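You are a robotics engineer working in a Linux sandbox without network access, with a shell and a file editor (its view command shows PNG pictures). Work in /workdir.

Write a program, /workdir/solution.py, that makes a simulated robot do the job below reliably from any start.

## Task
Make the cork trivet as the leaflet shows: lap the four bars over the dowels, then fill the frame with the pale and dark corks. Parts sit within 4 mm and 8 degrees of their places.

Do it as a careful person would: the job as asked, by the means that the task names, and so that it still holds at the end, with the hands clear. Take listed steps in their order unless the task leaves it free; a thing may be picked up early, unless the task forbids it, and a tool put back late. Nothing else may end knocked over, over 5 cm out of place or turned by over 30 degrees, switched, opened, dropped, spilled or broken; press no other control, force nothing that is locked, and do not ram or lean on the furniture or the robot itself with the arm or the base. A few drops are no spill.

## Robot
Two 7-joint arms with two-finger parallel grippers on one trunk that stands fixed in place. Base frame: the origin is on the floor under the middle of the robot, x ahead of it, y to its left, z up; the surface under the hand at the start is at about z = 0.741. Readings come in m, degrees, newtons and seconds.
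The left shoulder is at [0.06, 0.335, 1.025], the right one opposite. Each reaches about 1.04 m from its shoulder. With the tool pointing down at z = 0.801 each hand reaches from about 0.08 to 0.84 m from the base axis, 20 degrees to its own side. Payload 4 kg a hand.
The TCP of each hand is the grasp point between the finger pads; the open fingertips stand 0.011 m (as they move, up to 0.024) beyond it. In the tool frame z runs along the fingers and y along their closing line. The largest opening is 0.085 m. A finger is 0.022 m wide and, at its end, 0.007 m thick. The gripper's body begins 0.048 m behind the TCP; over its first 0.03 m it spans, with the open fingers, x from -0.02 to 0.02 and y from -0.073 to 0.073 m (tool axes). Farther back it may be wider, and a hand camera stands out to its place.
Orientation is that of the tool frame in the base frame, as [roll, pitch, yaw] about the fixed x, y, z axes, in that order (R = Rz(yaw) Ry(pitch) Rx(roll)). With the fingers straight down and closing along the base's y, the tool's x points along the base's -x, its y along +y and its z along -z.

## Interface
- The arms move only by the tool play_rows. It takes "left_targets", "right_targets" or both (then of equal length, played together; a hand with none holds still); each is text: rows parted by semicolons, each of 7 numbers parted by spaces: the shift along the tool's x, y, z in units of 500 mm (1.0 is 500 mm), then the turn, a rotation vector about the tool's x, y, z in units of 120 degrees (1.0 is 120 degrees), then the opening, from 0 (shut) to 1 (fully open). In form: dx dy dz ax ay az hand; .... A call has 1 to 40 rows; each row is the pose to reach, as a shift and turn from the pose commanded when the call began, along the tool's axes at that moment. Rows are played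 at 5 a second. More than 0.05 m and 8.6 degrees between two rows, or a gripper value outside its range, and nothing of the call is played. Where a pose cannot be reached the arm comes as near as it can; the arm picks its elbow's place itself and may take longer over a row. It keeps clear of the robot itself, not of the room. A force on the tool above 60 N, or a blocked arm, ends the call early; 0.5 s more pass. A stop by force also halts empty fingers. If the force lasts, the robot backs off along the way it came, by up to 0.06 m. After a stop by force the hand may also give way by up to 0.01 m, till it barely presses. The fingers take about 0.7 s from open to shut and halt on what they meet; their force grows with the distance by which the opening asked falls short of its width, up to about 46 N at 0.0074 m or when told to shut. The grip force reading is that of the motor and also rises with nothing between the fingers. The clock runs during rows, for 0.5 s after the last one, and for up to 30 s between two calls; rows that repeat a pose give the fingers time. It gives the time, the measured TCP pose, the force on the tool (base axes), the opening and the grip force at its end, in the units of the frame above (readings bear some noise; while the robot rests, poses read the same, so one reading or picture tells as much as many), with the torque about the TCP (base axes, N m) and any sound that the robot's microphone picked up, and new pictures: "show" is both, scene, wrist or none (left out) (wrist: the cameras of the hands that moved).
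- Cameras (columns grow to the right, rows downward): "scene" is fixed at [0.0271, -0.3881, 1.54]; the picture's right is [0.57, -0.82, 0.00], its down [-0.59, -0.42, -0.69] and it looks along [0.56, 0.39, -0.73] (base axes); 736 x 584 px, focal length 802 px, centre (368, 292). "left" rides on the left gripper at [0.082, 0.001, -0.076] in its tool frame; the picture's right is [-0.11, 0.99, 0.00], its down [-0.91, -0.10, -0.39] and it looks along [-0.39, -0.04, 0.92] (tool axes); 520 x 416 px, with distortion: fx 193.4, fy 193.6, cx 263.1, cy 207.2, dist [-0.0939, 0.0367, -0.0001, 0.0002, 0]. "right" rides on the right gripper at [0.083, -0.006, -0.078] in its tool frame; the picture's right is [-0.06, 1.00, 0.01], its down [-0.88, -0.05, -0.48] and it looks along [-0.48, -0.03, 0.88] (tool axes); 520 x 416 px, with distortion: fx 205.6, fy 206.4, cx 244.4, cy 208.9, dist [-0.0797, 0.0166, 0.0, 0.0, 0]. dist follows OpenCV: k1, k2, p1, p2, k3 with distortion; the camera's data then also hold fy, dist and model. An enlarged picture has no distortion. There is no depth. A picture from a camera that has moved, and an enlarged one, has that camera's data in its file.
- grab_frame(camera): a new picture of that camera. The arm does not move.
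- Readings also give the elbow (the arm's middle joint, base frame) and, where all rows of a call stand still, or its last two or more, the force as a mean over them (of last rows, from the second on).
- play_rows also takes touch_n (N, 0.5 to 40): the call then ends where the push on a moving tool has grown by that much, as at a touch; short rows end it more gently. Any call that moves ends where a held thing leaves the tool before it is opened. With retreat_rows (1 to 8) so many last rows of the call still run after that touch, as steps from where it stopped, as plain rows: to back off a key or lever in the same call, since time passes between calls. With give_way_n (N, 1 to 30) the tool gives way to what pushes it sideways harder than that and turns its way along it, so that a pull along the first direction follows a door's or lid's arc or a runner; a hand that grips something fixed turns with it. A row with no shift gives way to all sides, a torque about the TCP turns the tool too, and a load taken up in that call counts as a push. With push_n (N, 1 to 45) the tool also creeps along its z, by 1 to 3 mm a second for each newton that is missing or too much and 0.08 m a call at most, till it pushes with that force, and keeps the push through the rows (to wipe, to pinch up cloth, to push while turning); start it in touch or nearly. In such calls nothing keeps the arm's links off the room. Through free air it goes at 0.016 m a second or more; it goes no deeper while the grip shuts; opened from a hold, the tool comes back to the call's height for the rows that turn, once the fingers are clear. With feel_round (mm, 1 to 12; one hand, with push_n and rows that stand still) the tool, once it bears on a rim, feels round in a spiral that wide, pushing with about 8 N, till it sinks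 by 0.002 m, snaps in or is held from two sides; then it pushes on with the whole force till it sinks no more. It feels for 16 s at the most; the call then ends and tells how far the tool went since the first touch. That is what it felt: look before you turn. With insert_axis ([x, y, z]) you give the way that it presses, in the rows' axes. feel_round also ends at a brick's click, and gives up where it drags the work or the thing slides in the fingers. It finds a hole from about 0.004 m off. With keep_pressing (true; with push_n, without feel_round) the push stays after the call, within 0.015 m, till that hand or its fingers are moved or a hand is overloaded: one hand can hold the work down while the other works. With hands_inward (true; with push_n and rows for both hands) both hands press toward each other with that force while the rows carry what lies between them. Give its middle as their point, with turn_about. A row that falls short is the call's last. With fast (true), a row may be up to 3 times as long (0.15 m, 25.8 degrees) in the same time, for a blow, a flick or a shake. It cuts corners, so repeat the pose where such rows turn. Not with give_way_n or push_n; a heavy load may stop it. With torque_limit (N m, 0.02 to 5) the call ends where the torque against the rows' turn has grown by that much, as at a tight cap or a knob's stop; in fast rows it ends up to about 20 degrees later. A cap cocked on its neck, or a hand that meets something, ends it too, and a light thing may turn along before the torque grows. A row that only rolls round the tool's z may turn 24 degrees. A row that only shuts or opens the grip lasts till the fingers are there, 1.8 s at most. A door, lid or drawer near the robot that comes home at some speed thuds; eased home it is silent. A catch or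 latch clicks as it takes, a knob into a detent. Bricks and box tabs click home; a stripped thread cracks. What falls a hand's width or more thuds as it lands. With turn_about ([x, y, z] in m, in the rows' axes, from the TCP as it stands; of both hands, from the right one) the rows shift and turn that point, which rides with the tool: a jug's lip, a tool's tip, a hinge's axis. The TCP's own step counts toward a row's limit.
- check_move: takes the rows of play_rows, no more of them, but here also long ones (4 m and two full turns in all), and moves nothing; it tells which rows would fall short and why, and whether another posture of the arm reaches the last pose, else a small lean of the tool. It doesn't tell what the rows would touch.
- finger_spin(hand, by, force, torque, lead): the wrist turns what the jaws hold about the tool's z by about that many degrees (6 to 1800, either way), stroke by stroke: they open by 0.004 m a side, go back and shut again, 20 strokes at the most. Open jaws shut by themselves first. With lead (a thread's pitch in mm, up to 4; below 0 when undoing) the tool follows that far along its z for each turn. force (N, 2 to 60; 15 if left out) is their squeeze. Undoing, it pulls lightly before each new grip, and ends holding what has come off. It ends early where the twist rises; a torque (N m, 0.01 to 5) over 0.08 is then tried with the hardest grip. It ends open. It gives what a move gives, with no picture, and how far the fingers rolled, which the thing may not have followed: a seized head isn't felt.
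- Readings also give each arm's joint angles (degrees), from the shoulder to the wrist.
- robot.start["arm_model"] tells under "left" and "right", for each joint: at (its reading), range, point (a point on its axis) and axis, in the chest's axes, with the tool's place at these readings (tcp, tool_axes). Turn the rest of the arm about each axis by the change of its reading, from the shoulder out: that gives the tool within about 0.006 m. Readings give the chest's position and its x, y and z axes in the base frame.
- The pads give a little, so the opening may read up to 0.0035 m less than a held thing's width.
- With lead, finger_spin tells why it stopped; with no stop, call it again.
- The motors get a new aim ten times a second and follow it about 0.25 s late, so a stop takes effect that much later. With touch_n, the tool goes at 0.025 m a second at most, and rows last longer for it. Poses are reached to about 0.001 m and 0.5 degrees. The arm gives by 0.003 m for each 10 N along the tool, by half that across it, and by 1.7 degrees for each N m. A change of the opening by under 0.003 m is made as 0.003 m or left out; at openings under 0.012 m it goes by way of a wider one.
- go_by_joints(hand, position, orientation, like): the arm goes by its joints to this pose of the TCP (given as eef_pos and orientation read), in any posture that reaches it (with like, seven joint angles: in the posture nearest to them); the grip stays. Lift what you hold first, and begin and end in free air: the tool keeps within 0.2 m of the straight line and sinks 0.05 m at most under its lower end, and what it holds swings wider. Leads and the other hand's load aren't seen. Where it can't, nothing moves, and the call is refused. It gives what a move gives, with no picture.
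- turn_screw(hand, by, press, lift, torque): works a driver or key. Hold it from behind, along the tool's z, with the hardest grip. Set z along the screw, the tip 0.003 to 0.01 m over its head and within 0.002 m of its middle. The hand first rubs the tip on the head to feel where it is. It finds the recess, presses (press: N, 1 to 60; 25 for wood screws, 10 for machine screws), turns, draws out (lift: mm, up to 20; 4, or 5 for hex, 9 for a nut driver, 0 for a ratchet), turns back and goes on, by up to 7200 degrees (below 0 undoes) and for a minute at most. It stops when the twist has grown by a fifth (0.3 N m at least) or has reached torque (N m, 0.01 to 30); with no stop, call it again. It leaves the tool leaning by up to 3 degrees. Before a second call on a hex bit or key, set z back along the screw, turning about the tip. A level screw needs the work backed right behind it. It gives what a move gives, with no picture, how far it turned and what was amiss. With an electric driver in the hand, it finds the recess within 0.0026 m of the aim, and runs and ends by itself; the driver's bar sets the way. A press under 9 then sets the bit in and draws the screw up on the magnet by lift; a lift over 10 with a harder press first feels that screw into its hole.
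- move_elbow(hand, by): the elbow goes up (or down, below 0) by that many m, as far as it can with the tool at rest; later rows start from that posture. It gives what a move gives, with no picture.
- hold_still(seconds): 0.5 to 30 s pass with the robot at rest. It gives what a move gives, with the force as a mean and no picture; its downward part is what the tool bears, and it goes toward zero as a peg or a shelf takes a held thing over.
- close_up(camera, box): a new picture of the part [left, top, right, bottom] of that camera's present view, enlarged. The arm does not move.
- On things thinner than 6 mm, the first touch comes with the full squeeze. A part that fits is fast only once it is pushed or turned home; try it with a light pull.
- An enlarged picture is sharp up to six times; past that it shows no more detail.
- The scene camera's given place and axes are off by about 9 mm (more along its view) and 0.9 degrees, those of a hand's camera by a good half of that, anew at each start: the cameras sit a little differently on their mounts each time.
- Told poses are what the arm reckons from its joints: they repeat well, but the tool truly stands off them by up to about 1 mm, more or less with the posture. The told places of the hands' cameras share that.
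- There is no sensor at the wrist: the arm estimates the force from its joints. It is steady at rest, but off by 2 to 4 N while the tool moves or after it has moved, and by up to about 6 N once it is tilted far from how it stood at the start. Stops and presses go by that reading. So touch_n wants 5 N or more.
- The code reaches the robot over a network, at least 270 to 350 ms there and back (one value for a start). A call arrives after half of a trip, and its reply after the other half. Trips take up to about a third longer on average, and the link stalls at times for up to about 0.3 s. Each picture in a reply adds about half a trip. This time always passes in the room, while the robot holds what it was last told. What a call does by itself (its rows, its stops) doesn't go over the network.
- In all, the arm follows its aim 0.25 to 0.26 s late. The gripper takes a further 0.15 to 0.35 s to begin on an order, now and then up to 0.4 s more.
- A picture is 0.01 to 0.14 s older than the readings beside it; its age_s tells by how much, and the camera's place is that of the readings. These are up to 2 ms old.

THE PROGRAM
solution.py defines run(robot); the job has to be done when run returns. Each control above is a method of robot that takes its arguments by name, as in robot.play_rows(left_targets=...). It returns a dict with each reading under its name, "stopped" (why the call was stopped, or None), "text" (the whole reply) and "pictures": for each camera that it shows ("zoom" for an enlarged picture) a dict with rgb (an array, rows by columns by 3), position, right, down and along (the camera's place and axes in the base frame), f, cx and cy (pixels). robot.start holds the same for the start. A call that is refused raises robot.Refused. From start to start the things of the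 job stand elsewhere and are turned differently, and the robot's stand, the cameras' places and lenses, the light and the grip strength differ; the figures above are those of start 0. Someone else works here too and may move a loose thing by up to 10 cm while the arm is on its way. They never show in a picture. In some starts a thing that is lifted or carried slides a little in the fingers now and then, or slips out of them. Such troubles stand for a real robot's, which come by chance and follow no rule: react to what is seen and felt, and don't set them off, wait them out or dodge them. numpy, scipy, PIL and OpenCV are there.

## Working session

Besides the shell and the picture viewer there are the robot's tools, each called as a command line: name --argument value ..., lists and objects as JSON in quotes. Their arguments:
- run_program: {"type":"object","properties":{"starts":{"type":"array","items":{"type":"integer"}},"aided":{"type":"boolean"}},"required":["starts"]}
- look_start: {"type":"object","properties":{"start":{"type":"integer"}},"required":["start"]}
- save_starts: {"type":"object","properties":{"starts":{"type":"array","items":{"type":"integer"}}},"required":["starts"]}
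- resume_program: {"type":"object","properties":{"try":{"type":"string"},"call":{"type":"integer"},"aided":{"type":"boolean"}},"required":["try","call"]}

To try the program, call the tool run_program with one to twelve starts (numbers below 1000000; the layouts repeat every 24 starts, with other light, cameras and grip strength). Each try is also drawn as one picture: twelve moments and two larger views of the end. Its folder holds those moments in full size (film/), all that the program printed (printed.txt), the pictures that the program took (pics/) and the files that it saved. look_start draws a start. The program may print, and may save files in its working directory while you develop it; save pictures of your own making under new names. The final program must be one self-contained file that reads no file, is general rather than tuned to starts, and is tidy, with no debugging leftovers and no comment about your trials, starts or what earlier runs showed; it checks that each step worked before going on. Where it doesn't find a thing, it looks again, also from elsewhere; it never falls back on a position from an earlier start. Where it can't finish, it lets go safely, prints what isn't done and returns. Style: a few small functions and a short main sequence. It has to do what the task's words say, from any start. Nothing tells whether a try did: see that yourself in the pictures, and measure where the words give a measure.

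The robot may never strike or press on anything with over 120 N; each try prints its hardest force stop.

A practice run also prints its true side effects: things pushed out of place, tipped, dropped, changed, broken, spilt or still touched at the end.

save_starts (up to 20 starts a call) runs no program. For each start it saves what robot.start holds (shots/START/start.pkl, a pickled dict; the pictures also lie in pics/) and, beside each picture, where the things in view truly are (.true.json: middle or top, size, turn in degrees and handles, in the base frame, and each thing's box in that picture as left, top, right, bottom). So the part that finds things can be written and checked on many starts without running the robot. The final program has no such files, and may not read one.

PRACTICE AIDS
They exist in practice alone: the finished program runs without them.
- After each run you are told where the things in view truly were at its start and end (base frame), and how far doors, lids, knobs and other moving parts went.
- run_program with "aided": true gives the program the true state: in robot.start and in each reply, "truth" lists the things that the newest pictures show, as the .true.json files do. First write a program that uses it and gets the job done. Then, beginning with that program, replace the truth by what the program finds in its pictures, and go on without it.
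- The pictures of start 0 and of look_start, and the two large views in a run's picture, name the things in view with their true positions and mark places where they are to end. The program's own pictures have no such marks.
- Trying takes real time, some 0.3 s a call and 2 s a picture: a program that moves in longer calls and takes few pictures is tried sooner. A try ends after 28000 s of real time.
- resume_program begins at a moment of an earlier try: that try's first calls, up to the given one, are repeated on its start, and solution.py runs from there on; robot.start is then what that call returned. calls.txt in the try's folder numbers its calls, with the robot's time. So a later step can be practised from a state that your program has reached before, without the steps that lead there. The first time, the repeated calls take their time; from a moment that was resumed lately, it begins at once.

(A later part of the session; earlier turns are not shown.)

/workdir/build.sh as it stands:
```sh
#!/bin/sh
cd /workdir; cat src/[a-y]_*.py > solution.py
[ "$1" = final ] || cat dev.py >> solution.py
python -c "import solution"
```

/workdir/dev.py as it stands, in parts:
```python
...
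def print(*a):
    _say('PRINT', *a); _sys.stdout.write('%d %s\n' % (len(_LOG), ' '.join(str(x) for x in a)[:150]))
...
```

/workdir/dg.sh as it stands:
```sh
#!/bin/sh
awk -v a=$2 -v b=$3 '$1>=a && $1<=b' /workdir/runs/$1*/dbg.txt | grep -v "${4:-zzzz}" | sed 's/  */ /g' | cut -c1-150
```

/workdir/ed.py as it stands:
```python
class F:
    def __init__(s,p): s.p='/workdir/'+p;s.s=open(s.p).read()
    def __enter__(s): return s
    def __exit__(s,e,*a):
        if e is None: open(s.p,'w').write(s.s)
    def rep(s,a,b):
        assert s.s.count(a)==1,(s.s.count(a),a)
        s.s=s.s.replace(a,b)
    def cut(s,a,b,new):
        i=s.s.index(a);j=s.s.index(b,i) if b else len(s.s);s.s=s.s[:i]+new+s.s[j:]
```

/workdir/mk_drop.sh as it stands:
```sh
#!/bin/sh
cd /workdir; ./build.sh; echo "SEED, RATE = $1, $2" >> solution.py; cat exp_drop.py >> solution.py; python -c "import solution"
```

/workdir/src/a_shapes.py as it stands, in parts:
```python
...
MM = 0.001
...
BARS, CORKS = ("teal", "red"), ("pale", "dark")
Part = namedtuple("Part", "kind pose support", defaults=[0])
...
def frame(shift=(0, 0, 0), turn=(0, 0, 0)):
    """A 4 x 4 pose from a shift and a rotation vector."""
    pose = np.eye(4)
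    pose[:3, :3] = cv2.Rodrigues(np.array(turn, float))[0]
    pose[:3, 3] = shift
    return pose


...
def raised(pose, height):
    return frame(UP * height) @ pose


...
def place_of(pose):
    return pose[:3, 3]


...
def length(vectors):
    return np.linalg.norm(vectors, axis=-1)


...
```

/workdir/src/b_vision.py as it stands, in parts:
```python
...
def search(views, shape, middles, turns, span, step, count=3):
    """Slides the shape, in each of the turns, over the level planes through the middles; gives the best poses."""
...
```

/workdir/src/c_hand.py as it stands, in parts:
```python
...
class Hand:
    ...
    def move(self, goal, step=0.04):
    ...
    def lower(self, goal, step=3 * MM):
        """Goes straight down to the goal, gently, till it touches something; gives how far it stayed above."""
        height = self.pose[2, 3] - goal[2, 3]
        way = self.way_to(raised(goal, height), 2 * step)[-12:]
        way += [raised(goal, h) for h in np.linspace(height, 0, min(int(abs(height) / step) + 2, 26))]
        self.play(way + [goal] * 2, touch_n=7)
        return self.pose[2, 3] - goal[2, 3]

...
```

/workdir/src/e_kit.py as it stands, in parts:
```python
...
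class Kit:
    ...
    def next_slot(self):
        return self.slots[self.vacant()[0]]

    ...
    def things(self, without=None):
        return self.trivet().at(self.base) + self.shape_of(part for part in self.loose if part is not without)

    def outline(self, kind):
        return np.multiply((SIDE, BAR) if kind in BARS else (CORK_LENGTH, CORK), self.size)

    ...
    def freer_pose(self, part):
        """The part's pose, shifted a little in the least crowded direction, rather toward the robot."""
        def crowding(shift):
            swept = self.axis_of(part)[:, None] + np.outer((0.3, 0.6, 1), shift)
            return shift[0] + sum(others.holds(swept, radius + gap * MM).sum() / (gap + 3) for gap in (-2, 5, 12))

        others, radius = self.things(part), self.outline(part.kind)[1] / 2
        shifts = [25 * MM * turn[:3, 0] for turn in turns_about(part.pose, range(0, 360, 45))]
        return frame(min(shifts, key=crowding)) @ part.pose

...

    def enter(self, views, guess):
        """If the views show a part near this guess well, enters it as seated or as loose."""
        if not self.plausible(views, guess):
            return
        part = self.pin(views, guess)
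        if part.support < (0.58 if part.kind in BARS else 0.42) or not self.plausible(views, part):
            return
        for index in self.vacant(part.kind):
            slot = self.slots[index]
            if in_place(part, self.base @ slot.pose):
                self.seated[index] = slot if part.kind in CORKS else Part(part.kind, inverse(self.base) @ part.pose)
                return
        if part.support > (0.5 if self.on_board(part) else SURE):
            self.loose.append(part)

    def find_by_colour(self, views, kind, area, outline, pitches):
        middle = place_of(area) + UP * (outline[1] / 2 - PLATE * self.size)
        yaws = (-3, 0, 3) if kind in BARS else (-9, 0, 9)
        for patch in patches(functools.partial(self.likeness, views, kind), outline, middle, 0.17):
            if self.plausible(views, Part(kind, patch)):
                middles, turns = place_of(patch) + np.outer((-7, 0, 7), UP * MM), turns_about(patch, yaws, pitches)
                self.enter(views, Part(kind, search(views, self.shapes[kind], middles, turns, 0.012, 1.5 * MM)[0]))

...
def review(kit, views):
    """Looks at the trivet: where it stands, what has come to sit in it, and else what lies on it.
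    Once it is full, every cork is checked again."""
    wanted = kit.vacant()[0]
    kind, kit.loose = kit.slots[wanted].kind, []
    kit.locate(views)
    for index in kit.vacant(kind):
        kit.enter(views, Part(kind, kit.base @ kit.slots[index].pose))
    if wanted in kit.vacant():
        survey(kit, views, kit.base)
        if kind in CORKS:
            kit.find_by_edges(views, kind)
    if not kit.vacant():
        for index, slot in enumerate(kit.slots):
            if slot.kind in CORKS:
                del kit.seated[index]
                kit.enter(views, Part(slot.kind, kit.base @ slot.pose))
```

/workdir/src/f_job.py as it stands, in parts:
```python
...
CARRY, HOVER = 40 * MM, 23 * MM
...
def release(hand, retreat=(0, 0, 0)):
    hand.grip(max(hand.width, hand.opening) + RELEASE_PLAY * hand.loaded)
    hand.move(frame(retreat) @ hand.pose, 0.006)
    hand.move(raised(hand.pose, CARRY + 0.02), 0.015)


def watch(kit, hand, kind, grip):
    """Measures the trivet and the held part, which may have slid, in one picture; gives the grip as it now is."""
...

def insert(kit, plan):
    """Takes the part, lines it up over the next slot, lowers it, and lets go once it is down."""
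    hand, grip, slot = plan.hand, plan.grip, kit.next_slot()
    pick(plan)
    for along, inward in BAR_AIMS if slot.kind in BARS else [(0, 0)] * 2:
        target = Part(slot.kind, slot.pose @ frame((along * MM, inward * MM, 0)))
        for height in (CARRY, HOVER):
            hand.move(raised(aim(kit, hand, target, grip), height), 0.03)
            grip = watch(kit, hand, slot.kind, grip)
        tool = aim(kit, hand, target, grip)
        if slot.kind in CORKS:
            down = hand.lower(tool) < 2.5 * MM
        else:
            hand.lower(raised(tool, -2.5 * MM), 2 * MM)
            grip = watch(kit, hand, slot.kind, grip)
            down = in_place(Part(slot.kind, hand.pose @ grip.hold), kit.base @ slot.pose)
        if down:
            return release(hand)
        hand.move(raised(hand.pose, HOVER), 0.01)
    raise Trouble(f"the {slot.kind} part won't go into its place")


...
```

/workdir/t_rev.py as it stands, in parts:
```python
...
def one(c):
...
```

View /workdir/tmp/m1.png

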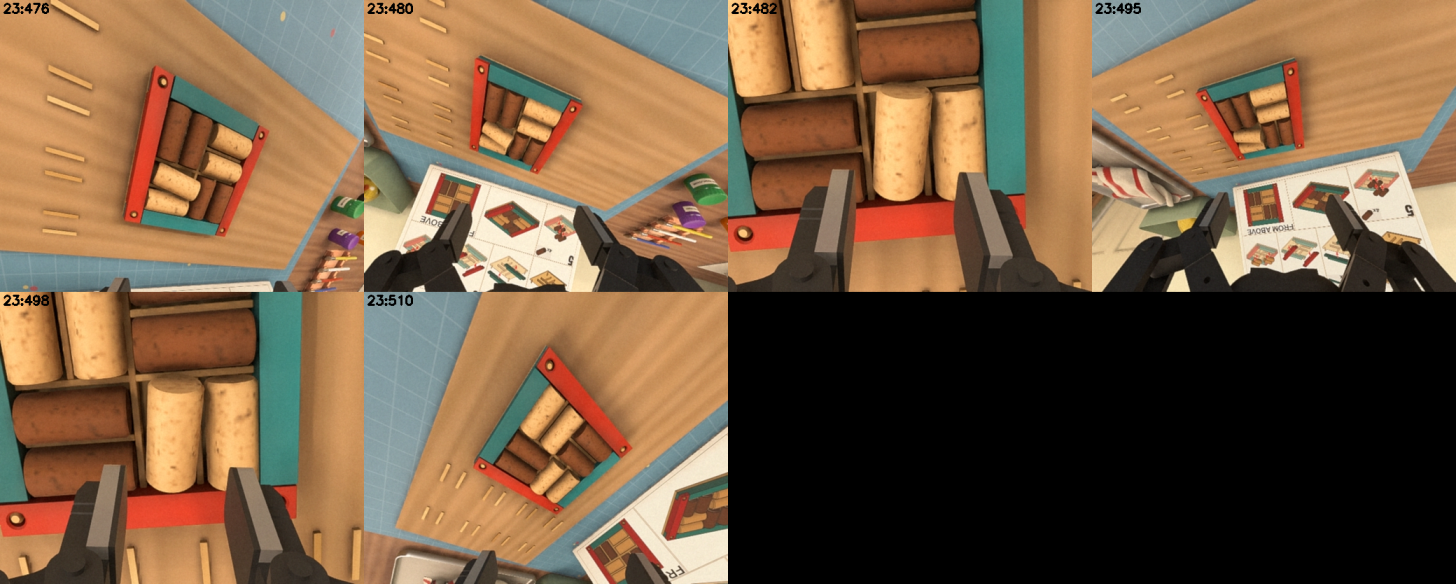

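```bash
cd /workdir && cat t_rev.py t_one.py && python - <<'E'
from ed import F
with F('src/f_job.py') as f:
    f.rep('''def insert(kit, plan):''','''def withdraw(kit, hand, kind, grip):
    """Lifts the part off again. If the trivet has come up with it, sets both down and lets go."""
    low = hand.pose
    hand.move(raised(low, CARRY), 0.01)
    try:
        return watch(kit, hand, kind, grip)
    except Trouble:
        if hand.loaded:
            hand.lower(low)
            release(hand)
        raise


def insert(kit, plan):''')
    f.rep('''        hand.move(raised(hand.pose, HOVER), 0.01)
''','''        grip = withdraw(kit, hand, slot.kind, grip)
''')
E
grep -h "pin <enter> \(pale\|dark\)" runs/02[1-5]*/dbg.txt | sed 's/\[ */[/; s/  */ /g' | python -c "
import sys,re,numpy as np
v=[]
for l in sys.stdin:
    m=re.search(r'(pale|dark) ([\d.]+) \[(.*)\]',l); p=np.array(m.group(3).split(),float)
    if abs(p[0])<46 and abs(p[1])<46 and p[2]<14 and float(m.group(2))>0.35: v.append(float(m.group(2)))
v=np.array(v); print(len(v), np.histogram(v,np.arange(0.35,1,0.05)))"
```

```text
from bench import *
import sys
from multiprocessing import Pool
cv2.setNumThreads(1)
OUT=[];_pin=Kit.pin
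def pin(kit,V,part):
    r=_pin(kit,V,part);q=inverse(kit.base)@r.pose
    e=min([(length(p['p']-place_of(q)*1e3),p.get('seated',False)) for p in C['parts'] if p['kind']==part.kind]+[(99,False)])
    OUT.append((C['name'],part.kind,*e,r.support,any(in_place(r,kit.base@s.pose) for s in kit.slots if s.kind==part.kind)));return r
Kit.pin=pin
def one(c):
    global C;C=c;OUT.clear()
    kit,V=setup(c);t=time.process_time();review(kit,V);o=[];kind=kit.slots[c['before'][0]].kind
    got=''.join('S' if i in kit.seated else '-' for i in range(12))
    if any((g=='S')!=(s=='S') for g,s,sl in zip(got,c['state'],kit.slots) if g=='S' or sl.kind==kind or len(c['before'])==1): o.append('SEATED %s true %s'%(got,c['state']))
    L=[(p,place_of(inverse(kit.base)@p.pose)*1e3) for p in kit.loose]
    if c['before'][0] in kit.vacant():
        for p,q in L:
            e=min([length(t['p']-q) for t in c['parts'] if t['kind']==p.kind]+[99])
            if e>4.5 and np.abs(q).max()<140: o.append('ghost %s %.2f %s e%.0f'%(p.kind,p.support,q.round(),e))
        for t_ in c['parts']:
            if not t_.get('seated') and np.abs(t_['p']).max()<120 and min([length(t_['p']-q) for p,q in L]+[99])>4.5: o.append('missed %s %s h%.0f'%(t_['kind'],t_['p'].round(),t_['h']))
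    if o: print(c['name'],kind,*o,flush=True)
    return list(OUT),time.process_time()-t
if __name__=='__main__':
    CS=[c for c in cases(sys.argv[1]) if len(sys.argv)<3 or any(a in c['name'] for a in sys.argv[2:])]
    R=Pool(2).map(one,CS,1);print(len(CS),'cases; cpu max',max(r[1] for r in R));R=sum((r[0] for r in R),[])
    for kind in BARS+CORKS:
        for n,f in (('seated',lambda r:r[2]<4.5 and r[3]),('loose',lambda r:r[2]<4.5 and not r[3]),('ghost in slot',lambda r:r[2]>=4.5 and r[5]),('ghost',lambda r:r[2]>=4.5 and not r[5])):
            x=[r[4] for r in R if r[1]==kind and f(r)]
            if x: print(kind,n,len(x),np.percentile(x,(0,5,50,95,100)).round(2))
from bench import *
import sys
_pin=Kit.pin
def pin(kit,V,part):
    r=_pin(kit,V,part);q=inverse(kit.base)@r.pose;g=inverse(kit.base)@part.pose
    if np.abs(place_of(q)).max()<.12: print('  ',part.kind,'%.2f'%r.support,(place_of(q)*1e3).round(1),Rotation.from_matrix(q[:3,:3]).as_euler('xyz',degrees=True).round(),'from',(place_of(g)*1e3).round(), 'agr %.2f'%agreement(V,kit.shapes[part.kind],r.pose,kit.things()))
    return r
Kit.pin=pin;ims=[]
for a in sys.argv[1:]:
    c=[c for c in cases(a.split(':')[0].replace('/','_start')) if c['name']==a][0]
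    print(a,c['state'],[(p['kind'],p['p'].round().tolist(),round(p['yaw']),round(p['h'])) for p in c['parts'] if not p.get('seated') and np.abs(p['p']).max()<120])
    kit,V=setup(c);review(kit,V);print('  ->',kit.vacant(),[p.kind for p in kit.loose])
    for v in V:
        im=draw(v,[(kit.shapes[p.kind],p.pose) for p in kit.loose],2);u=(v.project(place_of(kit.base))*2).astype(int);ims.append(cv2.getRectSubPix(im,(500,460),tuple(map(float,u))))
mont(ims,3,'tmp/m1.png',1)
358 (array([ 1,  1,  0,  2,  4, 33, 35, 48, 82, 72, 59, 21]), array([0.35, 0.4 , 0.45, 0.5 , 0.55, 0.6 , 0.65, 0.7 , 0.75, 0.8 , 0.85,
       0.9 , 0.95]))
```

```bash
cd /workdir && export OMP_NUM_THREADS=1 && python - <<'E'
from ed import F
with F('src/e_kit.py') as f:
    f.rep('''    def enter(self, views, guess):
        """If the views show a part near this guess well, enters it as seated or as loose."""''','''    def enter(self, views, guess, least=0.42):
        """If the views show a part near this guess well enough, enters it as seated or as loose."""''')
    f.rep('''(0.58 if part.kind in BARS else 0.42) or not''','''(0.58 if part.kind in BARS else least) or not''')
    f.rep('''    def find_by_colour(self''','''    def find_in_slot(self, views, slot):
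        """Asks for a good fit, since a cork that is cocked in its slot gives a fair one."""
        self.enter(views, Part(slot.kind, self.base @ slot.pose), 0.55)

    def find_by_colour(self''')
    f.rep('''        kit.enter(views, Part(kind, kit.base @ kit.slots[index].pose))''','''        kit.find_in_slot(views, kit.slots[index])''')
    f.rep('''                kit.enter(views, Part(slot.kind, kit.base @ slot.pose))''','''                kit.find_in_slot(views, slot)''')
    f.rep('''        """The part's pose, shifted a little in the least crowded direction, rather toward the robot."""''','''        """The part's pose, shifted a little: past the next slot if it lies almost in it, else in the least
        crowded direction, rather toward the robot."""''')
    f.rep('''        others, radius = self.things(part), self.outline(part.kind)[1] / 2
''','''        to_slot = place_of(self.base @ self.next_slot().pose - part.pose) * (1, 1, 0)
        if length(to_slot) < 8 * MM:
            return frame(to_slot * (1 + 5 * MM / length(to_slot))) @ part.pose
        others, radius = self.things(part), self.outline(part.kind)[1] / 2
''')
E
./build.sh; sed -n 1,60p bench.py; python t_rev.py 026 2>&1 | tail -30
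```

```text
from lib import *
import re,ast,os
def nums(s): return np.array(s.split(),float)
def pose6(v): return frame(v[:3]*MM,v[3:]*DEG)
def cases(pattern):
    for d in sorted(glob.glob(f'/workdir/runs/{pattern}*')):
        _,start,log=load(d);txt=open(d+'/dbg.txt').read()
        cal=re.findall(r'mount \[(.*?)\] base \[(.*?)\] L (\S+)',txt)
        if len(cal)!=2 or 'truth' not in start: continue
        mounts={h:pose6(nums(c[0])) for h,c in zip(('right','left'),cal)};b=[pose6(nums(c[1])) for c in cal]
        home=raised(b[0],(b[1]-b[0])[2,3]/2);size=np.mean([float(c[2]) for c in cal])/133;before=list(range(12))
        for n,vac in re.findall(r'(\d+) review \S+ vacant (\[.*?\])',txt):
            n=int(n);ns=[k for k in range(1,n+1) if log[k-1][0]=='close_up'][-3:];T={}
            for k in ns:
                for t in log[k-1][2]['truth']: T[t['name'],tuple(t['centre'])]=t
            T=list(T.values());B=[t for t in T if t['name']=='trivet base'][0]
            base=frame((*B['centre'][:2],home[2,3]),UP*((B['yaw']+45)%90-45)*DEG)
            P=[dict(kind=t['name'].split()[0],p=apply(inverse(base),t['centre'])*1e3,yaw=(t['yaw']-yaw_of(base)/DEG)%180,h=np.diff(t['foot_top_z'])[0]*1e3) for t in T if t['name'].endswith(('frame bar',' cork'))]
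            state=[]
            for s in kit_slots(size):
                c=[(length(p['p']-place_of(s.pose)*1e3),abs(p['p'][2]-s.pose[2,3]*1e3),abs((p['yaw']-yaw_of(s.pose)/DEG+90)%180-90),p['kind']==s.kind,i) for i,p in enumerate(P)]
                e=min(c) if c else (99,);ok=e[0]<4.5 and e[1]<2 and e[2]<8 and e[3]
                if ok: P[e[4]]['seated']=True
                state.append('S' if ok else 'x' if e[0]<32 and (e[0]<18 or e[1]>2) else '-')
            yield dict(d=d,name=d.split('/')[-1].replace('_start','/')+':%d'%n,ns=ns,mount=mounts[log[ns[-1]-1][1]['camera']],home=home,size=size,base=base,before=before,state=''.join(state),parts=P)
            before=ast.literal_eval(vac)
def setup(c,vacant=None):
    kit=Kit(c['home'],c['size']);kit.base=c['base']
    kit.seated={i:s for i,s in enumerate(kit.slots) if i not in (c['before'] if vacant is None else vacant)}
    return kit,views_of(c['d'],c['ns'],c['mount'])
026/123:227 pale ghost pale 0.62 [  95. -127.    9.] e5
026/123:305 pale SEATED SSSSSSS----- true SSSSSxS-----
026/123:276 pale ghost pale 0.50 [ 14. -28.  17.] e6 ghost pale 0.62 [  96. -128.    8.] e5 missed pale [ 16. -23.  17.] h34
026/123:353 pale SEATED SSSSSSSS---- true SSSSSxSS----
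026/123:379 dark SEATED SSSSSSSSS--- true SSSSSxSSS---
026/123:327 pale SEATED SSSSSSS----- true SSSSSxS----- missed pale [ 16. -23.  17.] h34
026/123:405 dark SEATED SSSSSSSSS--- true SSSSSxSSSS-- ghost dark 0.50 [22. 16. 14.] e5 missed pale [ 16. -23.  17.] h34
026/123:454 dark SEATED SSSSSSSSSSS- true SSSSSxSSSSS-
026/123:428 dark SEATED SSSSSSSSSS-- true SSSSSxSSSS-- missed pale [ 16. -23.  17.] h34
85 cases; cpu max 27.485934078
teal seated 10 [0.73 0.73 0.84 0.87 0.88]
teal loose 5 [0.76 0.77 0.88 0.89 0.9 ]
teal ghost 16 [0.32 0.33 0.43 0.55 0.61]
red seated 10 [0.73 0.76 0.88 0.9  0.9 ]
red loose 9 [0.73 0.76 0.87 0.9  0.9 ]
red ghost 36 [0.17 0.18 0.43 0.64 0.7 ]
pale seated 43 [0.61 0.76 0.84 0.91 0.93]
pale loose 30 [0.41 0.53 0.7  0.79 0.8 ]
pale ghost in slot 9 [0.06 0.06 0.07 0.39 0.48]
pale ghost 56 [0.02 0.03 0.17 0.49 0.62]
dark seated 43 [0.6  0.62 0.74 0.85 0.88]
dark loose 42 [0.7  0.72 0.8  0.86 0.89]
dark ghost in slot 1 [0.46 0.46 0.46 0.46 0.46]
dark ghost 224 [0.02 0.02 0.04 0.35 0.52]
```

```bash
cd /workdir && mkdir -p old/v6 && cp src/*.py old/v6/ && ./mk_drop.sh 11 0.6 && echo ok
```

```text
ok
```

run_program --starts '[152,123,146,148,150,154,155,173]' --aided true

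```text
start 152: the program ran to its end; ended at 1031 s after 445 calls; force stops 0; side effects: none; picture: runs/027_start152/film.png
truly, at the start (base frame, m): trivet base middle [0.609, 0.053, 0.756], turned -96.0 degrees; teal frame bar middle [0.536, 0.25, 0.753], turned 69.0 degrees; teal frame bar middle [0.648, 0.239, 0.753], turned -94.0 degrees; red frame bar middle [0.596, 0.239, 0.753], turned -97.0 degrees; red frame bar middle [0.723, 0.197, 0.753], turned -83.0 degrees; pale cork middle [0.499, -0.059, 0.756], turned -96.0 degrees; pale cork middle [0.554, -0.148, 0.756], turned -96.0 degrees; dark cork middle [0.691, -0.079, 0.756], turned -96.0 degrees; dark cork middle [0.619, -0.155, 0.756], turned -96.0 degrees; pale cork middle [0.627, -0.072, 0.756], turned -96.0 degrees; pale cork middle [0.683, -0.161, 0.756], turned -96.0 degrees; dark cork middle [0.563, -0.065, 0.756], turned -96.0 degrees; dark cork middle [0.49, -0.141, 0.756], turned -96.0 degrees; green poster colour jar middle [0.659, 0.38, 0.763], turned -74.0 degrees; towel middle [0.687, -0.37, 0.763], its own corners [[0.554, -0.379, 0.743], [0.655, -0.421, 0.743], [0.802, -0.306, 0.764], [0.738, -0.389, 0.78]], 20% lying open; project board middle [0.609, 0.053, 0.743], turned -96.0 degrees
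truly, at the end (base frame, m): trivet base middle [0.607, 0.052, 0.756], turned -94.0 degrees; teal frame bar middle [0.549, 0.055, 0.759], turned 86.0 degrees; teal frame bar middle [0.665, 0.048, 0.759], turned -94.0 degrees; red frame bar middle [0.611, 0.11, 0.759], turned 176.0 degrees; red frame bar middle [0.603, -0.007, 0.759], turned 177.0 degrees; pale cork middle [0.595, 0.079, 0.761], turned -94.0 degrees; pale cork middle [0.618, 0.026, 0.761], turned -93.0 degrees; dark cork middle [0.579, 0.013, 0.761], turned 176.0 degrees; dark cork middle [0.636, 0.088, 0.762], turned -3.0 degrees; pale cork middle [0.571, 0.079, 0.761], turned -93.0 degrees; pale cork middle [0.645, 0.023, 0.762], turned -94.0 degrees; dark cork middle [0.58, 0.04, 0.762], turned 176.0 degrees; dark cork middle [0.633, 0.062, 0.762], turned 176.0 degrees; paint caddy middle [0.532, 0.492, 0.752], turned -86.0 degrees; black poster colour jar middle [0.634, 0.475, 0.763], turned -79.0 degrees; green poster colour jar middle [0.659, 0.38, 0.763], turned -74.0 degrees
81 the base is not where it was
135 the part is not held as it should be
245 the right arm forced slip
296 the right arm forced slip
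319 the right arm forced slip
386 the part is not held as it should be
445 The trivet is complete.

start 123: the program ran to its end; ended at 1387 s after 508 calls; force stops 0; side effects: none; picture: runs/027_start123/film.png
truly, at the start (base frame, m): trivet base middle [0.707, 0.029, 0.767], turned -108.0 degrees; teal frame bar middle [0.688, 0.227, 0.764], turned -97.0 degrees; teal frame bar middle [0.791, 0.191, 0.764], turned -108.0 degrees; red frame bar middle [0.748, 0.211, 0.764], turned 72.0 degrees; red frame bar middle [0.841, 0.179, 0.764], turned 70.0 degrees; pale cork middle [0.584, -0.066, 0.767], turned -108.0 degrees; pale cork middle [0.669, -0.186, 0.767], turned 72.0 degrees; dark cork middle [0.725, -0.204, 0.767], turned -108.0 degrees; dark cork middle [0.613, -0.167, 0.767], turned 72.0 degrees; pale cork middle [0.696, -0.103, 0.767], turned -108.0 degrees; pale cork middle [0.753, -0.121, 0.767], turned -108.0 degrees; dark cork middle [0.64, -0.084, 0.767], turned -108.0 degrees; dark cork middle [0.532, -0.161, 0.767], turned 89.0 degrees
truly, at the end (base frame, m): trivet base middle [0.709, 0.028, 0.767], turned -108.0 degrees; teal frame bar middle [0.768, 0.01, 0.77], turned -108.0 degrees; teal frame bar middle [0.651, 0.047, 0.77], turned -107.0 degrees; red frame bar middle [0.728, 0.087, 0.77], turned -18.0 degrees; red frame bar middle [0.691, -0.03, 0.77], turned -17.0 degrees; pale cork middle [0.705, 0.058, 0.773], turned -108.0 degrees; pale cork middle [0.714, 0.0, 0.773], turned -108.0 degrees; dark cork middle [0.68, 0.023, 0.773], turned 162.0 degrees; dark cork middle [0.738, 0.034, 0.773], turned -18.0 degrees; pale cork middle [0.741, -0.01, 0.773], turned -108.0 degrees; pale cork middle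 [0.68, 0.067, 0.773], turned -107.0 degrees; dark cork middle [0.671, -0.003, 0.773], turned 162.0 degrees; dark cork middle [0.748, 0.06, 0.773], turned -18.0 degrees; towel middle [0.644, -0.382, 0.773], its own corners [[0.53, -0.361, 0.754], [0.614, -0.421, 0.754], [0.766, -0.36, 0.761], [0.677, -0.432, 0.781]], 18% lying open; steel tray middle [0.618, -0.402, 0.759], turned -103.0 degrees; paint caddy middle [0.7, 0.513, 0.762], turned -105.0 degrees
46 the right arm forced slip
102 the right arm forced slip
120 the red part is not where I saw it
216 the right arm forced slip
265 the right arm forced slip
313 the part is not held as it should be
335 the right arm forced slip
449 the right arm forced slip
508 The trivet is complete.

start 146: the program ran to its end; ended at 1046 s after 440 calls; force stops 0; side effects: none; picture: runs/027_start146/film.png
truly, at the start (base frame, m): trivet base middle [0.629, 0.05, 0.749], turned -89.0 degrees; teal frame bar middle [0.534, 0.232, 0.746], turned -89.0 degrees; teal frame bar middle [0.656, 0.234, 0.746], turned -89.0 degrees; red frame bar middle [0.595, 0.233, 0.746], turned -89.0 degrees; red frame bar middle [0.713, 0.216, 0.746], turned -87.0 degrees; pale cork middle [0.541, -0.083, 0.749], turned 91.0 degrees; pale cork middle [0.723, -0.079, 0.749], turned -90.0 degrees; dark cork middle [0.604, -0.171, 0.749], turned -89.0 degrees; dark cork middle [0.726, -0.168, 0.749], turned -89.0 degrees; pale cork middle [0.665, -0.169, 0.749], turned 91.0 degrees; pale cork middle [0.663, -0.08, 0.749], turned -89.0 degrees; dark cork middle [0.602, -0.081, 0.749], turned 91.0 degrees; dark cork middle [0.543, -0.172, 0.749], turned 91.0 degrees; towel middle [0.685, -0.359, 0.758], its own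 corners [[0.556, -0.368, 0.736], [0.661, -0.406, 0.736], [0.795, -0.308, 0.741], [0.719, -0.389, 0.785]], 19% lying open; steel tray middle [0.657, -0.38, 0.741], turned -89.0 degrees; project board middle [0.629, 0.05, 0.736], turned -89.0 degrees
truly, at the end (base frame, m): trivet base middle [0.63, 0.049, 0.749], turned -88.0 degrees; teal frame bar middle [0.692, 0.051, 0.752], turned -88.0 degrees; teal frame bar middle [0.568, 0.047, 0.752], turned -88.0 degrees; red frame bar middle [0.628, 0.112, 0.752], turned -178.0 degrees; red frame bar middle [0.633, -0.013, 0.752], turned -178.0 degrees; pale cork middle [0.616, 0.076, 0.755], turned 92.0 degrees; pale cork middle [0.587, 0.076, 0.755], turned -88.0 degrees; dark cork middle [0.603, 0.006, 0.755], turned -178.0 degrees; dark cork middle [0.603, 0.034, 0.755], turned -178.0 degrees; pale cork middle [0.644, 0.023, 0.755], turned 92.0 degrees; pale cork middle [0.673, 0.023, 0.755], turned -88.0 degrees; dark cork middle [0.656, 0.091, 0.755], turned 2.0 degrees; dark cork middle [0.657, 0.064, 0.755], turned 2.0 degrees; paint caddy middle [0.537, 0.522, 0.745], turned -84.0 degrees; green poster colour jar middle [0.66, 0.385, 0.756], turned -104.0 degrees; purple poster colour jar middle [0.652, 0.457, 0.756], turned -112.0 degrees
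50 the left arm stopped in row 3 (left hand): the held thing left the tool; the commanded pose is now the measured one
98 the part is not held as it should be
142 the left arm forced slip
216 the right arm forced slip
267 the right arm forced slip
290 the right arm forced slip
381 the fingers met something on their way down
440 The trivet is complete.

start 148: the program ran to its end; ended at 1109 s after 468 calls; force stops 0; side effects: none; picture: runs/027_start148/film.png
truly, at the start (base frame, m): trivet base middle [0.599, 0.078, 0.753], turned -87.0 degrees; teal frame bar middle [0.51, 0.265, 0.75], turned -108.0 degrees; teal frame bar middle [0.564, 0.278, 0.75], turned 92.0 degrees; red frame bar middle [0.604, 0.271, 0.75], turned -99.0 degrees; red frame bar middle [0.656, 0.271, 0.75], turned 79.0 degrees; pale cork middle [0.517, -0.061, 0.753], turned -87.0 degrees; pale cork middle [0.582, -0.139, 0.753], turned 87.0 degrees; dark cork middle [0.693, -0.052, 0.753], turned -87.0 degrees; dark cork middle [0.639, -0.147, 0.753], turned -87.0 degrees; pale cork middle [0.635, -0.055, 0.753], turned -87.0 degrees; pale cork middle [0.698, -0.144, 0.753], turned -87.0 degrees; dark cork middle [0.576, -0.058, 0.753], turned -87.0 degrees; dark cork middle [0.522, -0.153, 0.753], turned -87.0 degrees; project board middle [0.599, 0.078, 0.741], turned -87.0 degrees
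truly, at the end (base frame, m): trivet base middle [0.601, 0.078, 0.753], turned -87.0 degrees; teal frame bar middle [0.545, 0.075, 0.756], turned -87.0 degrees; teal frame bar middle [0.656, 0.08, 0.756], turned 93.0 degrees; red frame bar middle [0.598, 0.133, 0.756], turned -177.0 degrees; red frame bar middle [0.604, 0.022, 0.756], turned 3.0 degrees; pale cork middle [0.64, 0.055, 0.759], turned -87.0 degrees; pale cork middle [0.614, 0.054, 0.759], turned 93.0 degrees; dark cork middle [0.578, 0.04, 0.759], turned -177.0 degrees; dark cork middle [0.577, 0.065, 0.759], turned -177.0 degrees; pale cork middle [0.588, 0.102, 0.759], turned -87.0 degrees; pale cork middle [0.563, 0.1, 0.759], turned -87.0 degrees; dark cork middle [0.624, 0.115, 0.759], turned -177.0 degrees; dark cork middle [0.624, 0.092, 0.759], turned -177.0 degrees; paint caddy middle [0.509, 0.51, 0.75], turned -86.0 degrees; green poster colour jar middle [0.616, 0.431, 0.76], turned -89.0 degrees; black poster colour jar middle [0.592, 0.535, 0.76], turned -61.0 degrees
75 the left arm forced slip
207 the right arm forced slip
256 the right arm forced slip
307 the right arm forced slip
329 the right arm forced slip
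378 the right arm forced slip
447 I see no dark part that I can take
467 the dark part is in its place after all
468 The trivet is complete.

start 150: the program ran to its end; ended at 1064 s after 438 calls; force stops 0; side effects: none; picture: runs/027_start150/film.png
truly, at the start (base frame, m): trivet base middle [0.586, 0.082, 0.754], turned -97.0 degrees; teal frame bar middle [0.504, 0.288, 0.75], turned 90.0 degrees; teal frame bar middle [0.645, 0.269, 0.75], turned -105.0 degrees; red frame bar middle [0.565, 0.268, 0.75], turned 78.0 degrees; red frame bar middle [0.707, 0.23, 0.75], turned -80.0 degrees; pale cork middle [0.477, -0.034, 0.754], turned -97.0 degrees; pale cork middle [0.528, -0.127, 0.754], turned -97.0 degrees; dark cork middle [0.661, -0.056, 0.754], turned -97.0 degrees; dark cork middle [0.59, -0.135, 0.754], turned 79.0 degrees; pale cork middle [0.6, -0.049, 0.754], turned -97.0 degrees; pale cork middle [0.651, -0.142, 0.754], turned -97.0 degrees; dark cork middle [0.538, -0.041, 0.754], turned -97.0 degrees; dark cork middle [0.466, -0.12, 0.754], turned -97.0 degrees; project board middle [0.586, 0.082, 0.74], turned -97.0 degrees; towel middle [0.66, -0.349, 0.763], its own corners [[0.531, -0.359, 0.741], [0.637, -0.396, 0.741], [0.768, -0.297, 0.741], [0.704, -0.375, 0.793]], 18% lying open; steel tray middle [0.632, -0.37, 0.747], turned -89.0 degrees
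truly, at the end (base frame, m): trivet base middle [0.586, 0.082, 0.754], turned -96.0 degrees; teal frame bar middle [0.648, 0.075, 0.757], turned 84.0 degrees; teal frame bar middle [0.523, 0.089, 0.757], turned -96.0 degrees; red frame bar middle [0.579, 0.02, 0.757], turned -6.0 degrees; red frame bar middle [0.592, 0.145, 0.757], turned 174.0 degrees; pale cork middle [0.597, 0.052, 0.76], turned -96.0 degrees; pale cork middle [0.574, 0.111, 0.76], turned -96.0 degrees; dark cork middle [0.618, 0.12, 0.76], turned 174.0 degrees; dark cork middle [0.614, 0.092, 0.76], turned -6.0 degrees; pale cork middle [0.546, 0.114, 0.76], turned -96.0 degrees; pale cork middle [0.625, 0.051, 0.76], turned -96.0 degrees; dark cork middle [0.557, 0.072, 0.76], turned 174.0 degrees; dark cork middle [0.553, 0.045, 0.76], turned 174.0 degrees; paint caddy middle [0.465, 0.537, 0.748], turned -46.0 degrees; green poster colour jar middle [0.635, 0.396, 0.758], turned -111.0 degrees; towel middle [0.66, -0.349, 0.763], its own corners [[0.531, -0.359, 0.741], [0.637, -0.396, 0.741], [0.768, -0.297, 0.741], [0.704, -0.375, 0.793]], 18% lying open
100 the left arm forced slip
149 the left arm forced slip
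200 the right arm forced slip
327 the right arm forced slip
438 The trivet is complete.

start 154: the program ran to its end; ended at 1238 s after 495 calls; force stops 0; side effects: none; picture: runs/027_start154/film.png
truly, at the start (base frame, m): trivet base middle [0.611, -0.007, 0.752], turned -82.0 degrees; teal frame bar middle [0.502, 0.147, 0.749], turned -82.0 degrees; teal frame bar middle [0.616, 0.163, 0.749], turned -82.0 degrees; red frame bar middle [0.559, 0.155, 0.749], turned -82.0 degrees; red frame bar middle [0.673, 0.171, 0.749], turned -82.0 degrees; pale cork middle [0.542, -0.137, 0.752], turned -82.0 degrees; pale cork middle [0.668, -0.202, 0.752], turned -82.0 degrees; dark cork middle [0.611, -0.222, 0.752], turned -87.0 degrees; dark cork middle [0.599, -0.129, 0.752], turned -82.0 degrees; pale cork middle [0.725, -0.194, 0.752], turned -82.0 degrees; pale cork middle [0.553, -0.218, 0.752], turned 98.0 degrees; dark cork middle [0.713, -0.113, 0.752], turned -82.0 degrees; dark cork middle [0.656, -0.121, 0.752], turned -83.0 degrees; towel middle [0.681, -0.4, 0.761], its own corners [[0.553, -0.406, 0.74], [0.658, -0.441, 0.74], [0.803, -0.353, 0.736], [0.74, -0.424, 0.767]], 19% lying open; steel tray middle [0.65, -0.423, 0.745], turned -90.0 degrees; project board middle [0.611, -0.007, 0.739], turned -82.0 degrees
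truly, at the end (base frame, m): trivet base middle [0.612, -0.007, 0.752], turned -82.0 degrees; teal frame bar middle [0.552, -0.016, 0.755], turned -82.0 degrees; teal frame bar middle [0.672, 0.001, 0.755], turned -82.0 degrees; red frame bar middle [0.603, 0.052, 0.755], turned -173.0 degrees; red frame bar middle [0.62, -0.067, 0.755], turned -172.0 degrees; pale cork middle [0.656, -0.027, 0.758], turned -82.0 degrees; pale cork middle [0.569, 0.013, 0.758], turned -82.0 degrees; dark cork middle [0.586, -0.024, 0.758], turned -172.0 degrees; dark cork middle [0.637, 0.009, 0.758], turned -172.0 degrees; pale cork middle [0.594, 0.017, 0.758], turned -82.0 degrees; pale cork middle [0.628, -0.032, 0.758], turned 98.0 degrees; dark cork middle [0.591, -0.052, 0.758], turned -172.0 degrees; dark cork middle [0.633, 0.036, 0.758], turned -172.0 degrees; paint caddy middle [0.539, 0.42, 0.747], turned -94.0 degrees; purple poster colour jar middle [0.64, 0.389, 0.758], turned -95.0 degrees; green poster colour jar middle [0.647, 0.329, 0.758], turned -81.0 degrees
58 the teal part lies badly in the fingers
112 the part is not held as it should be
183 the left arm forced slip
256 the right arm forced slip
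307 the right arm forced slip
329 the right arm forced slip
383 the part is not held as it should be
406 the right arm forced slip
449 the right arm forced slip
495 The trivet is complete.

start 155: the program ran to its end; ended at 1343 s after 552 calls; force stops 0; side effects: none; picture: runs/027_start155/film.png
truly, at the start (base frame, m): trivet base middle [0.626, 0.128, 0.752], turned -78.0 degrees; teal frame bar middle [0.49, 0.317, 0.749], turned -102.0 degrees; teal frame bar middle [0.608, 0.332, 0.749], turned -83.0 degrees; red frame bar middle [0.564, 0.322, 0.749], turned 88.0 degrees; red frame bar middle [0.693, 0.319, 0.749], turned 89.0 degrees; pale cork middle [0.565, -0.021, 0.752], turned -78.0 degrees; pale cork middle [0.643, -0.097, 0.752], turned 102.0 degrees; dark cork middle [0.742, 0.016, 0.752], turned -78.0 degrees; dark cork middle [0.701, -0.085, 0.752], turned 102.0 degrees; pale cork middle [0.683, 0.004, 0.752], turned -78.0 degrees; pale cork middle [0.76, -0.073, 0.752], turned 102.0 degrees; dark cork middle [0.624, -0.009, 0.752], turned -78.0 degrees; dark cork middle [0.58, -0.098, 0.752], turned 105.0 degrees
truly, at the end (base frame, m): trivet base middle [0.627, 0.133, 0.752], turned -78.0 degrees; teal frame bar middle [0.687, 0.145, 0.755], turned -78.0 degrees; teal frame bar middle [0.568, 0.119, 0.755], turned -78.0 degrees; red frame bar middle [0.614, 0.192, 0.755], turned 12.0 degrees; red frame bar middle [0.639, 0.073, 0.755], turned 12.0 degrees; pale cork middle [0.646, 0.109, 0.758], turned -78.0 degrees; pale cork middle [0.583, 0.151, 0.758], turned 102.0 degrees; dark cork middle [0.603, 0.113, 0.758], turned -168.0 degrees; dark cork middle [0.609, 0.087, 0.758], turned 12.0 degrees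; pale cork middle [0.673, 0.114, 0.758], turned -78.0 degrees; pale cork middle [0.607, 0.157, 0.758], turned 101.0 degrees; dark cork middle [0.65, 0.152, 0.759], turned 12.0 degrees; dark cork middle [0.645, 0.179, 0.758], turned -168.0 degrees; green poster colour jar middle [0.57, 0.461, 0.757], turned -96.0 degrees; paint caddy middle [0.422, 0.542, 0.747], turned -77.0 degrees; black poster colour jar middle [0.558, 0.532, 0.757], turned -93.0 degrees
75 the left arm forced slip
174 the right arm forced slip
290 the right arm forced slip
341 the right arm forced slip
355 the fingers met something on their way down
394 the dark part won't go into its place
457 the right arm forced slip
506 the right arm forced slip
552 The trivet is complete.

start 173: the program ran to its end; ended at 1066 s after 429 calls; force stops 0; side effects: none; picture: runs/027_start173/film.png
truly, at the start (base frame, m): trivet base middle [0.635, -0.058, 0.75], turned -103.0 degrees; teal frame bar middle [0.569, 0.139, 0.747], turned 55.0 degrees; teal frame bar middle [0.705, 0.106, 0.747], turned -103.0 degrees; red frame bar middle [0.642, 0.12, 0.747], turned -103.0 degrees; red frame bar middle [0.765, 0.109, 0.747], turned 69.0 degrees; pale cork middle [0.511, -0.159, 0.75], turned -103.0 degrees; pale cork middle [0.556, -0.256, 0.75], turned -103.0 degrees; dark cork middle [0.701, -0.201, 0.75], turned -103.0 degrees; dark cork middle [0.619, -0.27, 0.75], turned -103.0 degrees; pale cork middle [0.638, -0.187, 0.75], turned -103.0 degrees; pale cork middle [0.686, -0.276, 0.75], turned 80.0 degrees; dark cork middle [0.575, -0.173, 0.75], turned -103.0 degrees; dark cork middle [0.493, -0.242, 0.75], turned -103.0 degrees; towel middle [0.622, -0.475, 0.759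], its own corners [[0.504, -0.459, 0.738], [0.597, -0.508, 0.738], [0.742, -0.426, 0.742], [0.638, -0.434, 0.784]], 18% lying open; steel tray middle [0.589, -0.49, 0.743], turned -98.0 degrees; project board middle [0.635, -0.058, 0.738], turned -103.0 degrees
truly, at the end (base frame, m): trivet base middle [0.638, -0.058, 0.75], turned -102.0 degrees; teal frame bar middle [0.693, -0.07, 0.753], turned 78.0 degrees; teal frame bar middle [0.582, -0.047, 0.753], turned -102.0 degrees; red frame bar middle [0.65, -0.003, 0.753], turned 168.0 degrees; red frame bar middle [0.626, -0.114, 0.753], turned -12.0 degrees; pale cork middle [0.63, -0.031, 0.756], turned -102.0 degrees; pale cork middle [0.645, -0.085, 0.756], turned -102.0 degrees; dark cork middle [0.606, -0.091, 0.756], turned 168.0 degrees; dark cork middle [0.669, -0.026, 0.756], turned 168.0 degrees; pale cork middle [0.605, -0.027, 0.756], turned -102.0 degrees; pale cork middle [0.669, -0.091, 0.756], turned 78.0 degrees; dark cork middle [0.611, -0.066, 0.756], turned 168.0 degrees; dark cork middle [0.665, -0.051, 0.756], turned 168.0 degrees; paint caddy middle [0.585, 0.42, 0.747], turned -55.0 degrees; towel middle [0.622, -0.475, 0.759], its own corners [[0.504, -0.459, 0.738], [0.597, -0.508, 0.738], [0.742, -0.426, 0.742], [0.638, -0.434, 0.784]], 18% lying open; steel tray middle [0.589, -0.49, 0.743], turned -98.0 degrees
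51 the part is not held as it should be
90 the teal part is not where I saw it
273 the part is not held as it should be
296 the right arm forced slip
344 the part is not held as it should be
429 The trivet is complete.
```

```bash
cd /workdir && export OMP_NUM_THREADS=1 && python ev.py 027; ./dg.sh 027_start148 405 468 | grep -v "fit <locate" | awk '!/pin/ || $5>0.38'; ./dg.sh 027_start152 76 110 | grep -v "fit <locate" | head -30
```

```text
027_start123 508 calls in place 12/12 max 2.5 mm 1 deg cal [('137.5', '0.86'), ('137.5', '0.87')] reviews 20 cpu ['403']
     41 DROP slot 0 phase 0 row 0 of 5
     46 PRINT the right arm forced slip
     97 DROP slot 1 phase 2 row 0 of 3
    102 PRINT the right arm forced slip
    120 PRINT the red part is not where I saw it
    211 DROP slot 4 phase 1 row 3 of 9
    216 PRINT the right arm forced slip
    260 DROP slot 5 phase 1 row 3 of 7
    265 PRINT the right arm forced slip
    307 DROP slot 6 phase 3 row 2 of 12
    313 PRINT the part is not held as it should be
    330 DROP slot 7 phase 0 row 0 of 5
    335 PRINT the right arm forced slip
    444 DROP slot 10 phase 1 row 2 of 15
    449 PRINT the right arm forced slip
027_start146 440 calls in place 12/12 max 2.0 mm 0 deg cal [('139.9', '0.88'), ('140.0', '0.88')] reviews 17 cpu ['251']
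     45 DROP slot 0 phase 3 row 2 of 17
     50 PRINT the left arm stopped in row 3 (left hand): the held thing left the tool; the commanded pos
     93 DROP slot 1 phase 3 row 0 of 18
     98 PRINT the part is not held as it should be
    137 DROP slot 2 phase 1 row 9 of 15
    142 PRINT the left arm forced slip
    211 DROP slot 4 phase 2 row 0 of 3
    216 PRINT the right arm forced slip
    262 DROP slot 6 phase 2 row 0 of 3
    267 PRINT the right arm forced slip
    285 DROP slot 7 phase 1 row 4 of 8
    290 PRINT the right arm forced slip
    381 PRINT the fingers met something on their way down
027_start148 468 calls in place 12/12 max 1.4 mm 0 deg cal [('125.1', '0.84'), ('126.0', '0.83')] reviews 16 cpu ['258']
     70 DROP slot 1 phase 2 row 0 of 3
     75 PRINT the left arm forced slip
    202 DROP slot 6 phase 2 row 0 of 3
    207 PRINT the right arm forced slip
    251 DROP slot 8 phase 1 row 1 of 15
    256 PRINT the right arm forced slip
    302 DROP slot 9 phase 2 row 0 of 3
    307 PRINT the right arm forced slip
    324 DROP slot 10 phase 0 row 0 of 5
    329 PRINT the right arm forced slip
    373 DROP slot 11 phase 1 row 0 of 15
    378 PRINT the right arm forced slip
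    447 PRINT I see no dark part that I can take
    467 PRINT the dark part is in its place after all
027_start150 438 calls in place 12/12 max 2.0 mm 0 deg cal [('140.9', '0.91'), ('141.7', '0.87')] reviews 16 cpu ['266']
     95 DROP slot 2 phase 1 row 0 of 16
    100 PRINT the left arm forced slip
    144 DROP slot 3 phase 0 row 0 of 5
    149 PRINT the left arm forced slip
    195 DROP slot 4 phase 1 row 1 of 9
    200 PRINT the right arm forced slip
    322 DROP slot 8 phase 1 row 5 of 15
    327 PRINT the right arm forced slip
027_start152 445 calls in place 12/12 max 2.3 mm 1 deg cal [('131.6', '0.90'), ('131.6', '0.87')] reviews 15 cpu ['226']
     45 DROP slot 0 phase 3 row 5 of 17
     81 PRINT the base is not where it was
    130 DROP slot 2 phase 3 row 4 of 17
    135 PRINT the part is not held as it should be
    240 DROP slot 6 phase 0 row 1 of 5
    245 PRINT the right arm forced slip
    291 DROP slot 7 phase 2 row 0 of 3
    296 PRINT the right arm forced slip
    314 DROP slot 8 phase 1 row 10 of 15
    319 PRINT the right arm forced slip
    380 DROP slot 9 phase 3 row 0 of 12
    386 PRINT the part is not held as it should be
027_start154 495 calls in place 12/12 max 1.6 mm 1 deg cal [('136.5', '0.90'), ('136.8', '0.85')] reviews 19 cpu ['333']
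     45 DROP slot 0 phase 3 row 6 of 17
     58 PRINT the teal part lies badly in the fingers
    107 DROP slot 1 phase 3 row 3 of 17
    112 PRINT the part is not held as it should be
    178 DROP slot 3 phase 1 row 4 of 15
    183 PRINT the left arm forced slip
    251 DROP slot 5 phase 2 row 0 of 3
    256 PRINT the right arm forced slip
    302 DROP slot 7 phase 2 row 0 of 3
    307 PRINT the right arm forced slip
    324 DROP slot 8 phase 0 row 0 of 5
    329 PRINT the right arm forced slip
    377 DROP slot 9 phase 3 row 5 of 12
    383 PRINT the part is not held as it should be
    401 DROP slot 10 phase 1 row 5 of 15
    406 PRINT the right arm forced slip
    444 DROP slot 11 phase 1 row 6 of 15
    449 PRINT the right arm forced slip
027_start155 552 calls in place 12/12 max 1.8 mm 1 deg cal [('137.1', '0.87'), ('137.2', '0.85')] reviews 22 cpu ['330']
     70 DROP slot 1 phase 2 row 0 of 3
     75 PRINT the left arm forced slip
    169 DROP slot 4 phase 1 row 0 of 6
    174 PRINT the right arm forced slip
    285 DROP slot 7 phase 2 row 0 of 3
    290 PRINT the right arm forced slip
    336 DROP slot 9 phase 1 row 10 of 16
    341 PRINT the right arm forced slip
    355 PRINT the fingers met something on their way down
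    394 PRINT the dark part won't go into its place
    452 DROP slot 10 phase 1 row 4 of 15
    457 PRINT the right arm forced slip
    501 DROP slot 11 phase 1 row 0 of 16
    506 PRINT the right arm forced slip
027_start173 429 calls in place 12/12 max 2.0 mm 0 deg cal [('127.2', '0.88'), ('127.2', '0.90')] reviews 16 cpu ['290']
     46 DROP slot 0 phase 3 row 2 of 17
     51 PRINT the part is not held as it should be
     90 PRINT the teal part is not where I saw it
    158 DROP slot 2 phase 3 row 9 of 17
    267 DROP slot 6 phase 3 row 5 of 12
    273 PRINT the part is not held as it should be
    291 DROP slot 7 phase 1 row 0 of 8
    296 PRINT the right arm forced slip
    338 DROP slot 8 phase 3 row 5 of 12
    344 PRINT the part is not held as it should be
410 pin <enter> dark 0.54 [-24.8 -13. 9.1 2.7 0. 179.2]
410 survey <review> 
410 review <<lambda>> vacant [11] loose [] cpu 228
417 survey <choose> 
423 survey <choose> 
429 survey <choose> 
435 survey <choose> 
441 pin <enter> dark 0.45 [-32.2 -9. 16.1 2.2 -24.6 9.1]
441 survey <choose> 
447 pin <enter> dark 0.51 [221.6 160.4 30.4 -6.1 49.7 16.7]
447 survey <choose> 
447 PRINT I see no dark part that I can take
453 pin <enter> dark 0.55 [-24.5 -12.7 9.8 0.1 0. 179.9]
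453 survey <review> 
453 review <<lambda>> vacant [11] loose [] cpu 258
461 survey <choose> 
467 pin <enter> dark 0.47 [-25.5 -12.5 14. -0.1 -3.6 -1.5]
467 survey <choose> 
467 PRINT the dark part is in its place after all
468 PRINT The trivet is complete.
 76 grip <release> ask 21.5 got 22.1
 79 grip <release> ask 22.1 got 22.1
 81 PRINT the base is not where it was
 87 pin <enter> teal 0.86 [58.2 -0.2 8.3 -0.5 -0.7 89.6]
 87 review <<lambda>> vacant [1, 2, 3, 4, 5, 6, 7, 8, 9, 10, 11] loose [] cpu 40
 93 pin <enter> teal 0.88 [-83.3 192. 2.1 -0.5 -0.6 72.6]
 93 pin <enter> red 0.89 [-22.9 185.7 2.7 -0.5 -0.8 86.8]
 93 pin <enter> red 0.90 [106.2 151.2 3.1 -0.8 -1.2 100.8]
 93 pin <enter> red 0.40 [ 96.4 150.1 22.3 -18. 16.4 88.3]
 93 pin <enter> pale 0.35 [-57.1 339.5 12. -8.1 9.4 95.2]
 93 pin <enter> pale 0.24 [-57.9 315.2 21.4 -0.1 -5.6 3.4]
 93 pin <enter> pale 0.20 [-119.8 248.9 -11.3 -21.3 18.5 93.4]
 93 pin <enter> pale 0.03 [-48.8 59. 34.4 16.2 -18.9 84.6]
 93 pin <enter> pale 0.23 [ 33.9 58. 16.1 7. -0.6 165.6]
 93 pin <enter> pale 0.25 [ -55.1 324.3 7.7 -100.6 74.3 69. ]
 93 pin <enter> pale 0.29 [-60. 351. -3.3 -83.2 62.4 83.8]
 93 pin <enter> pale 0.18 [-103.3 269.3 -10.8 -34.6 41.3 72.1]
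 93 pin <enter> pale 0.03 [ 15.3 61.9 28.4 -77.9 64.2 74.7]
 93 pin <enter> pale 0.03 [-55.2 307.2 39.2 -73.8 61.2 72.7]
 93 pin <enter> pale 0.03 [-71.8 355.7 35.3 -23.7 60.6 31.5]
 93 pin <enter> dark 0.36 [-121.5 339.3 -5.3 -42.7 35. 93.3]
 93 pin <enter> dark 0.21 [-112.2 322.5 -2.6 -7.7 88.9 9.1]
 93 survey <choose> teal red red
 93 choose <move_part> teal insert left cost 0.6 grip 0.6 at [536.7 249.2 752.2 -0.5 -0.6 68.9] att [ 0. -1. 69.] end [ 0. 0. 86.]
 95 best_fit <close_in> 0.91 d[ 0.4 0.2 -0.1 0. 0.3 -0.1]
 96 grip <pick> ask 27.8 got 28.4
 97 lower <pick> short 0.8 err [0.1 0. 0.8] F [-0.3, 1.7, 2.3]
 98 grip <pick> ask 7.8 got 15.8
101 best_fit <watch> 0.89 d[ 0. -0.1 0.5 0. 0.2 0. ]
103 best_fit <watch> 0.89 d[-0.4 0. 0. 0. -0.1 0. ]
```

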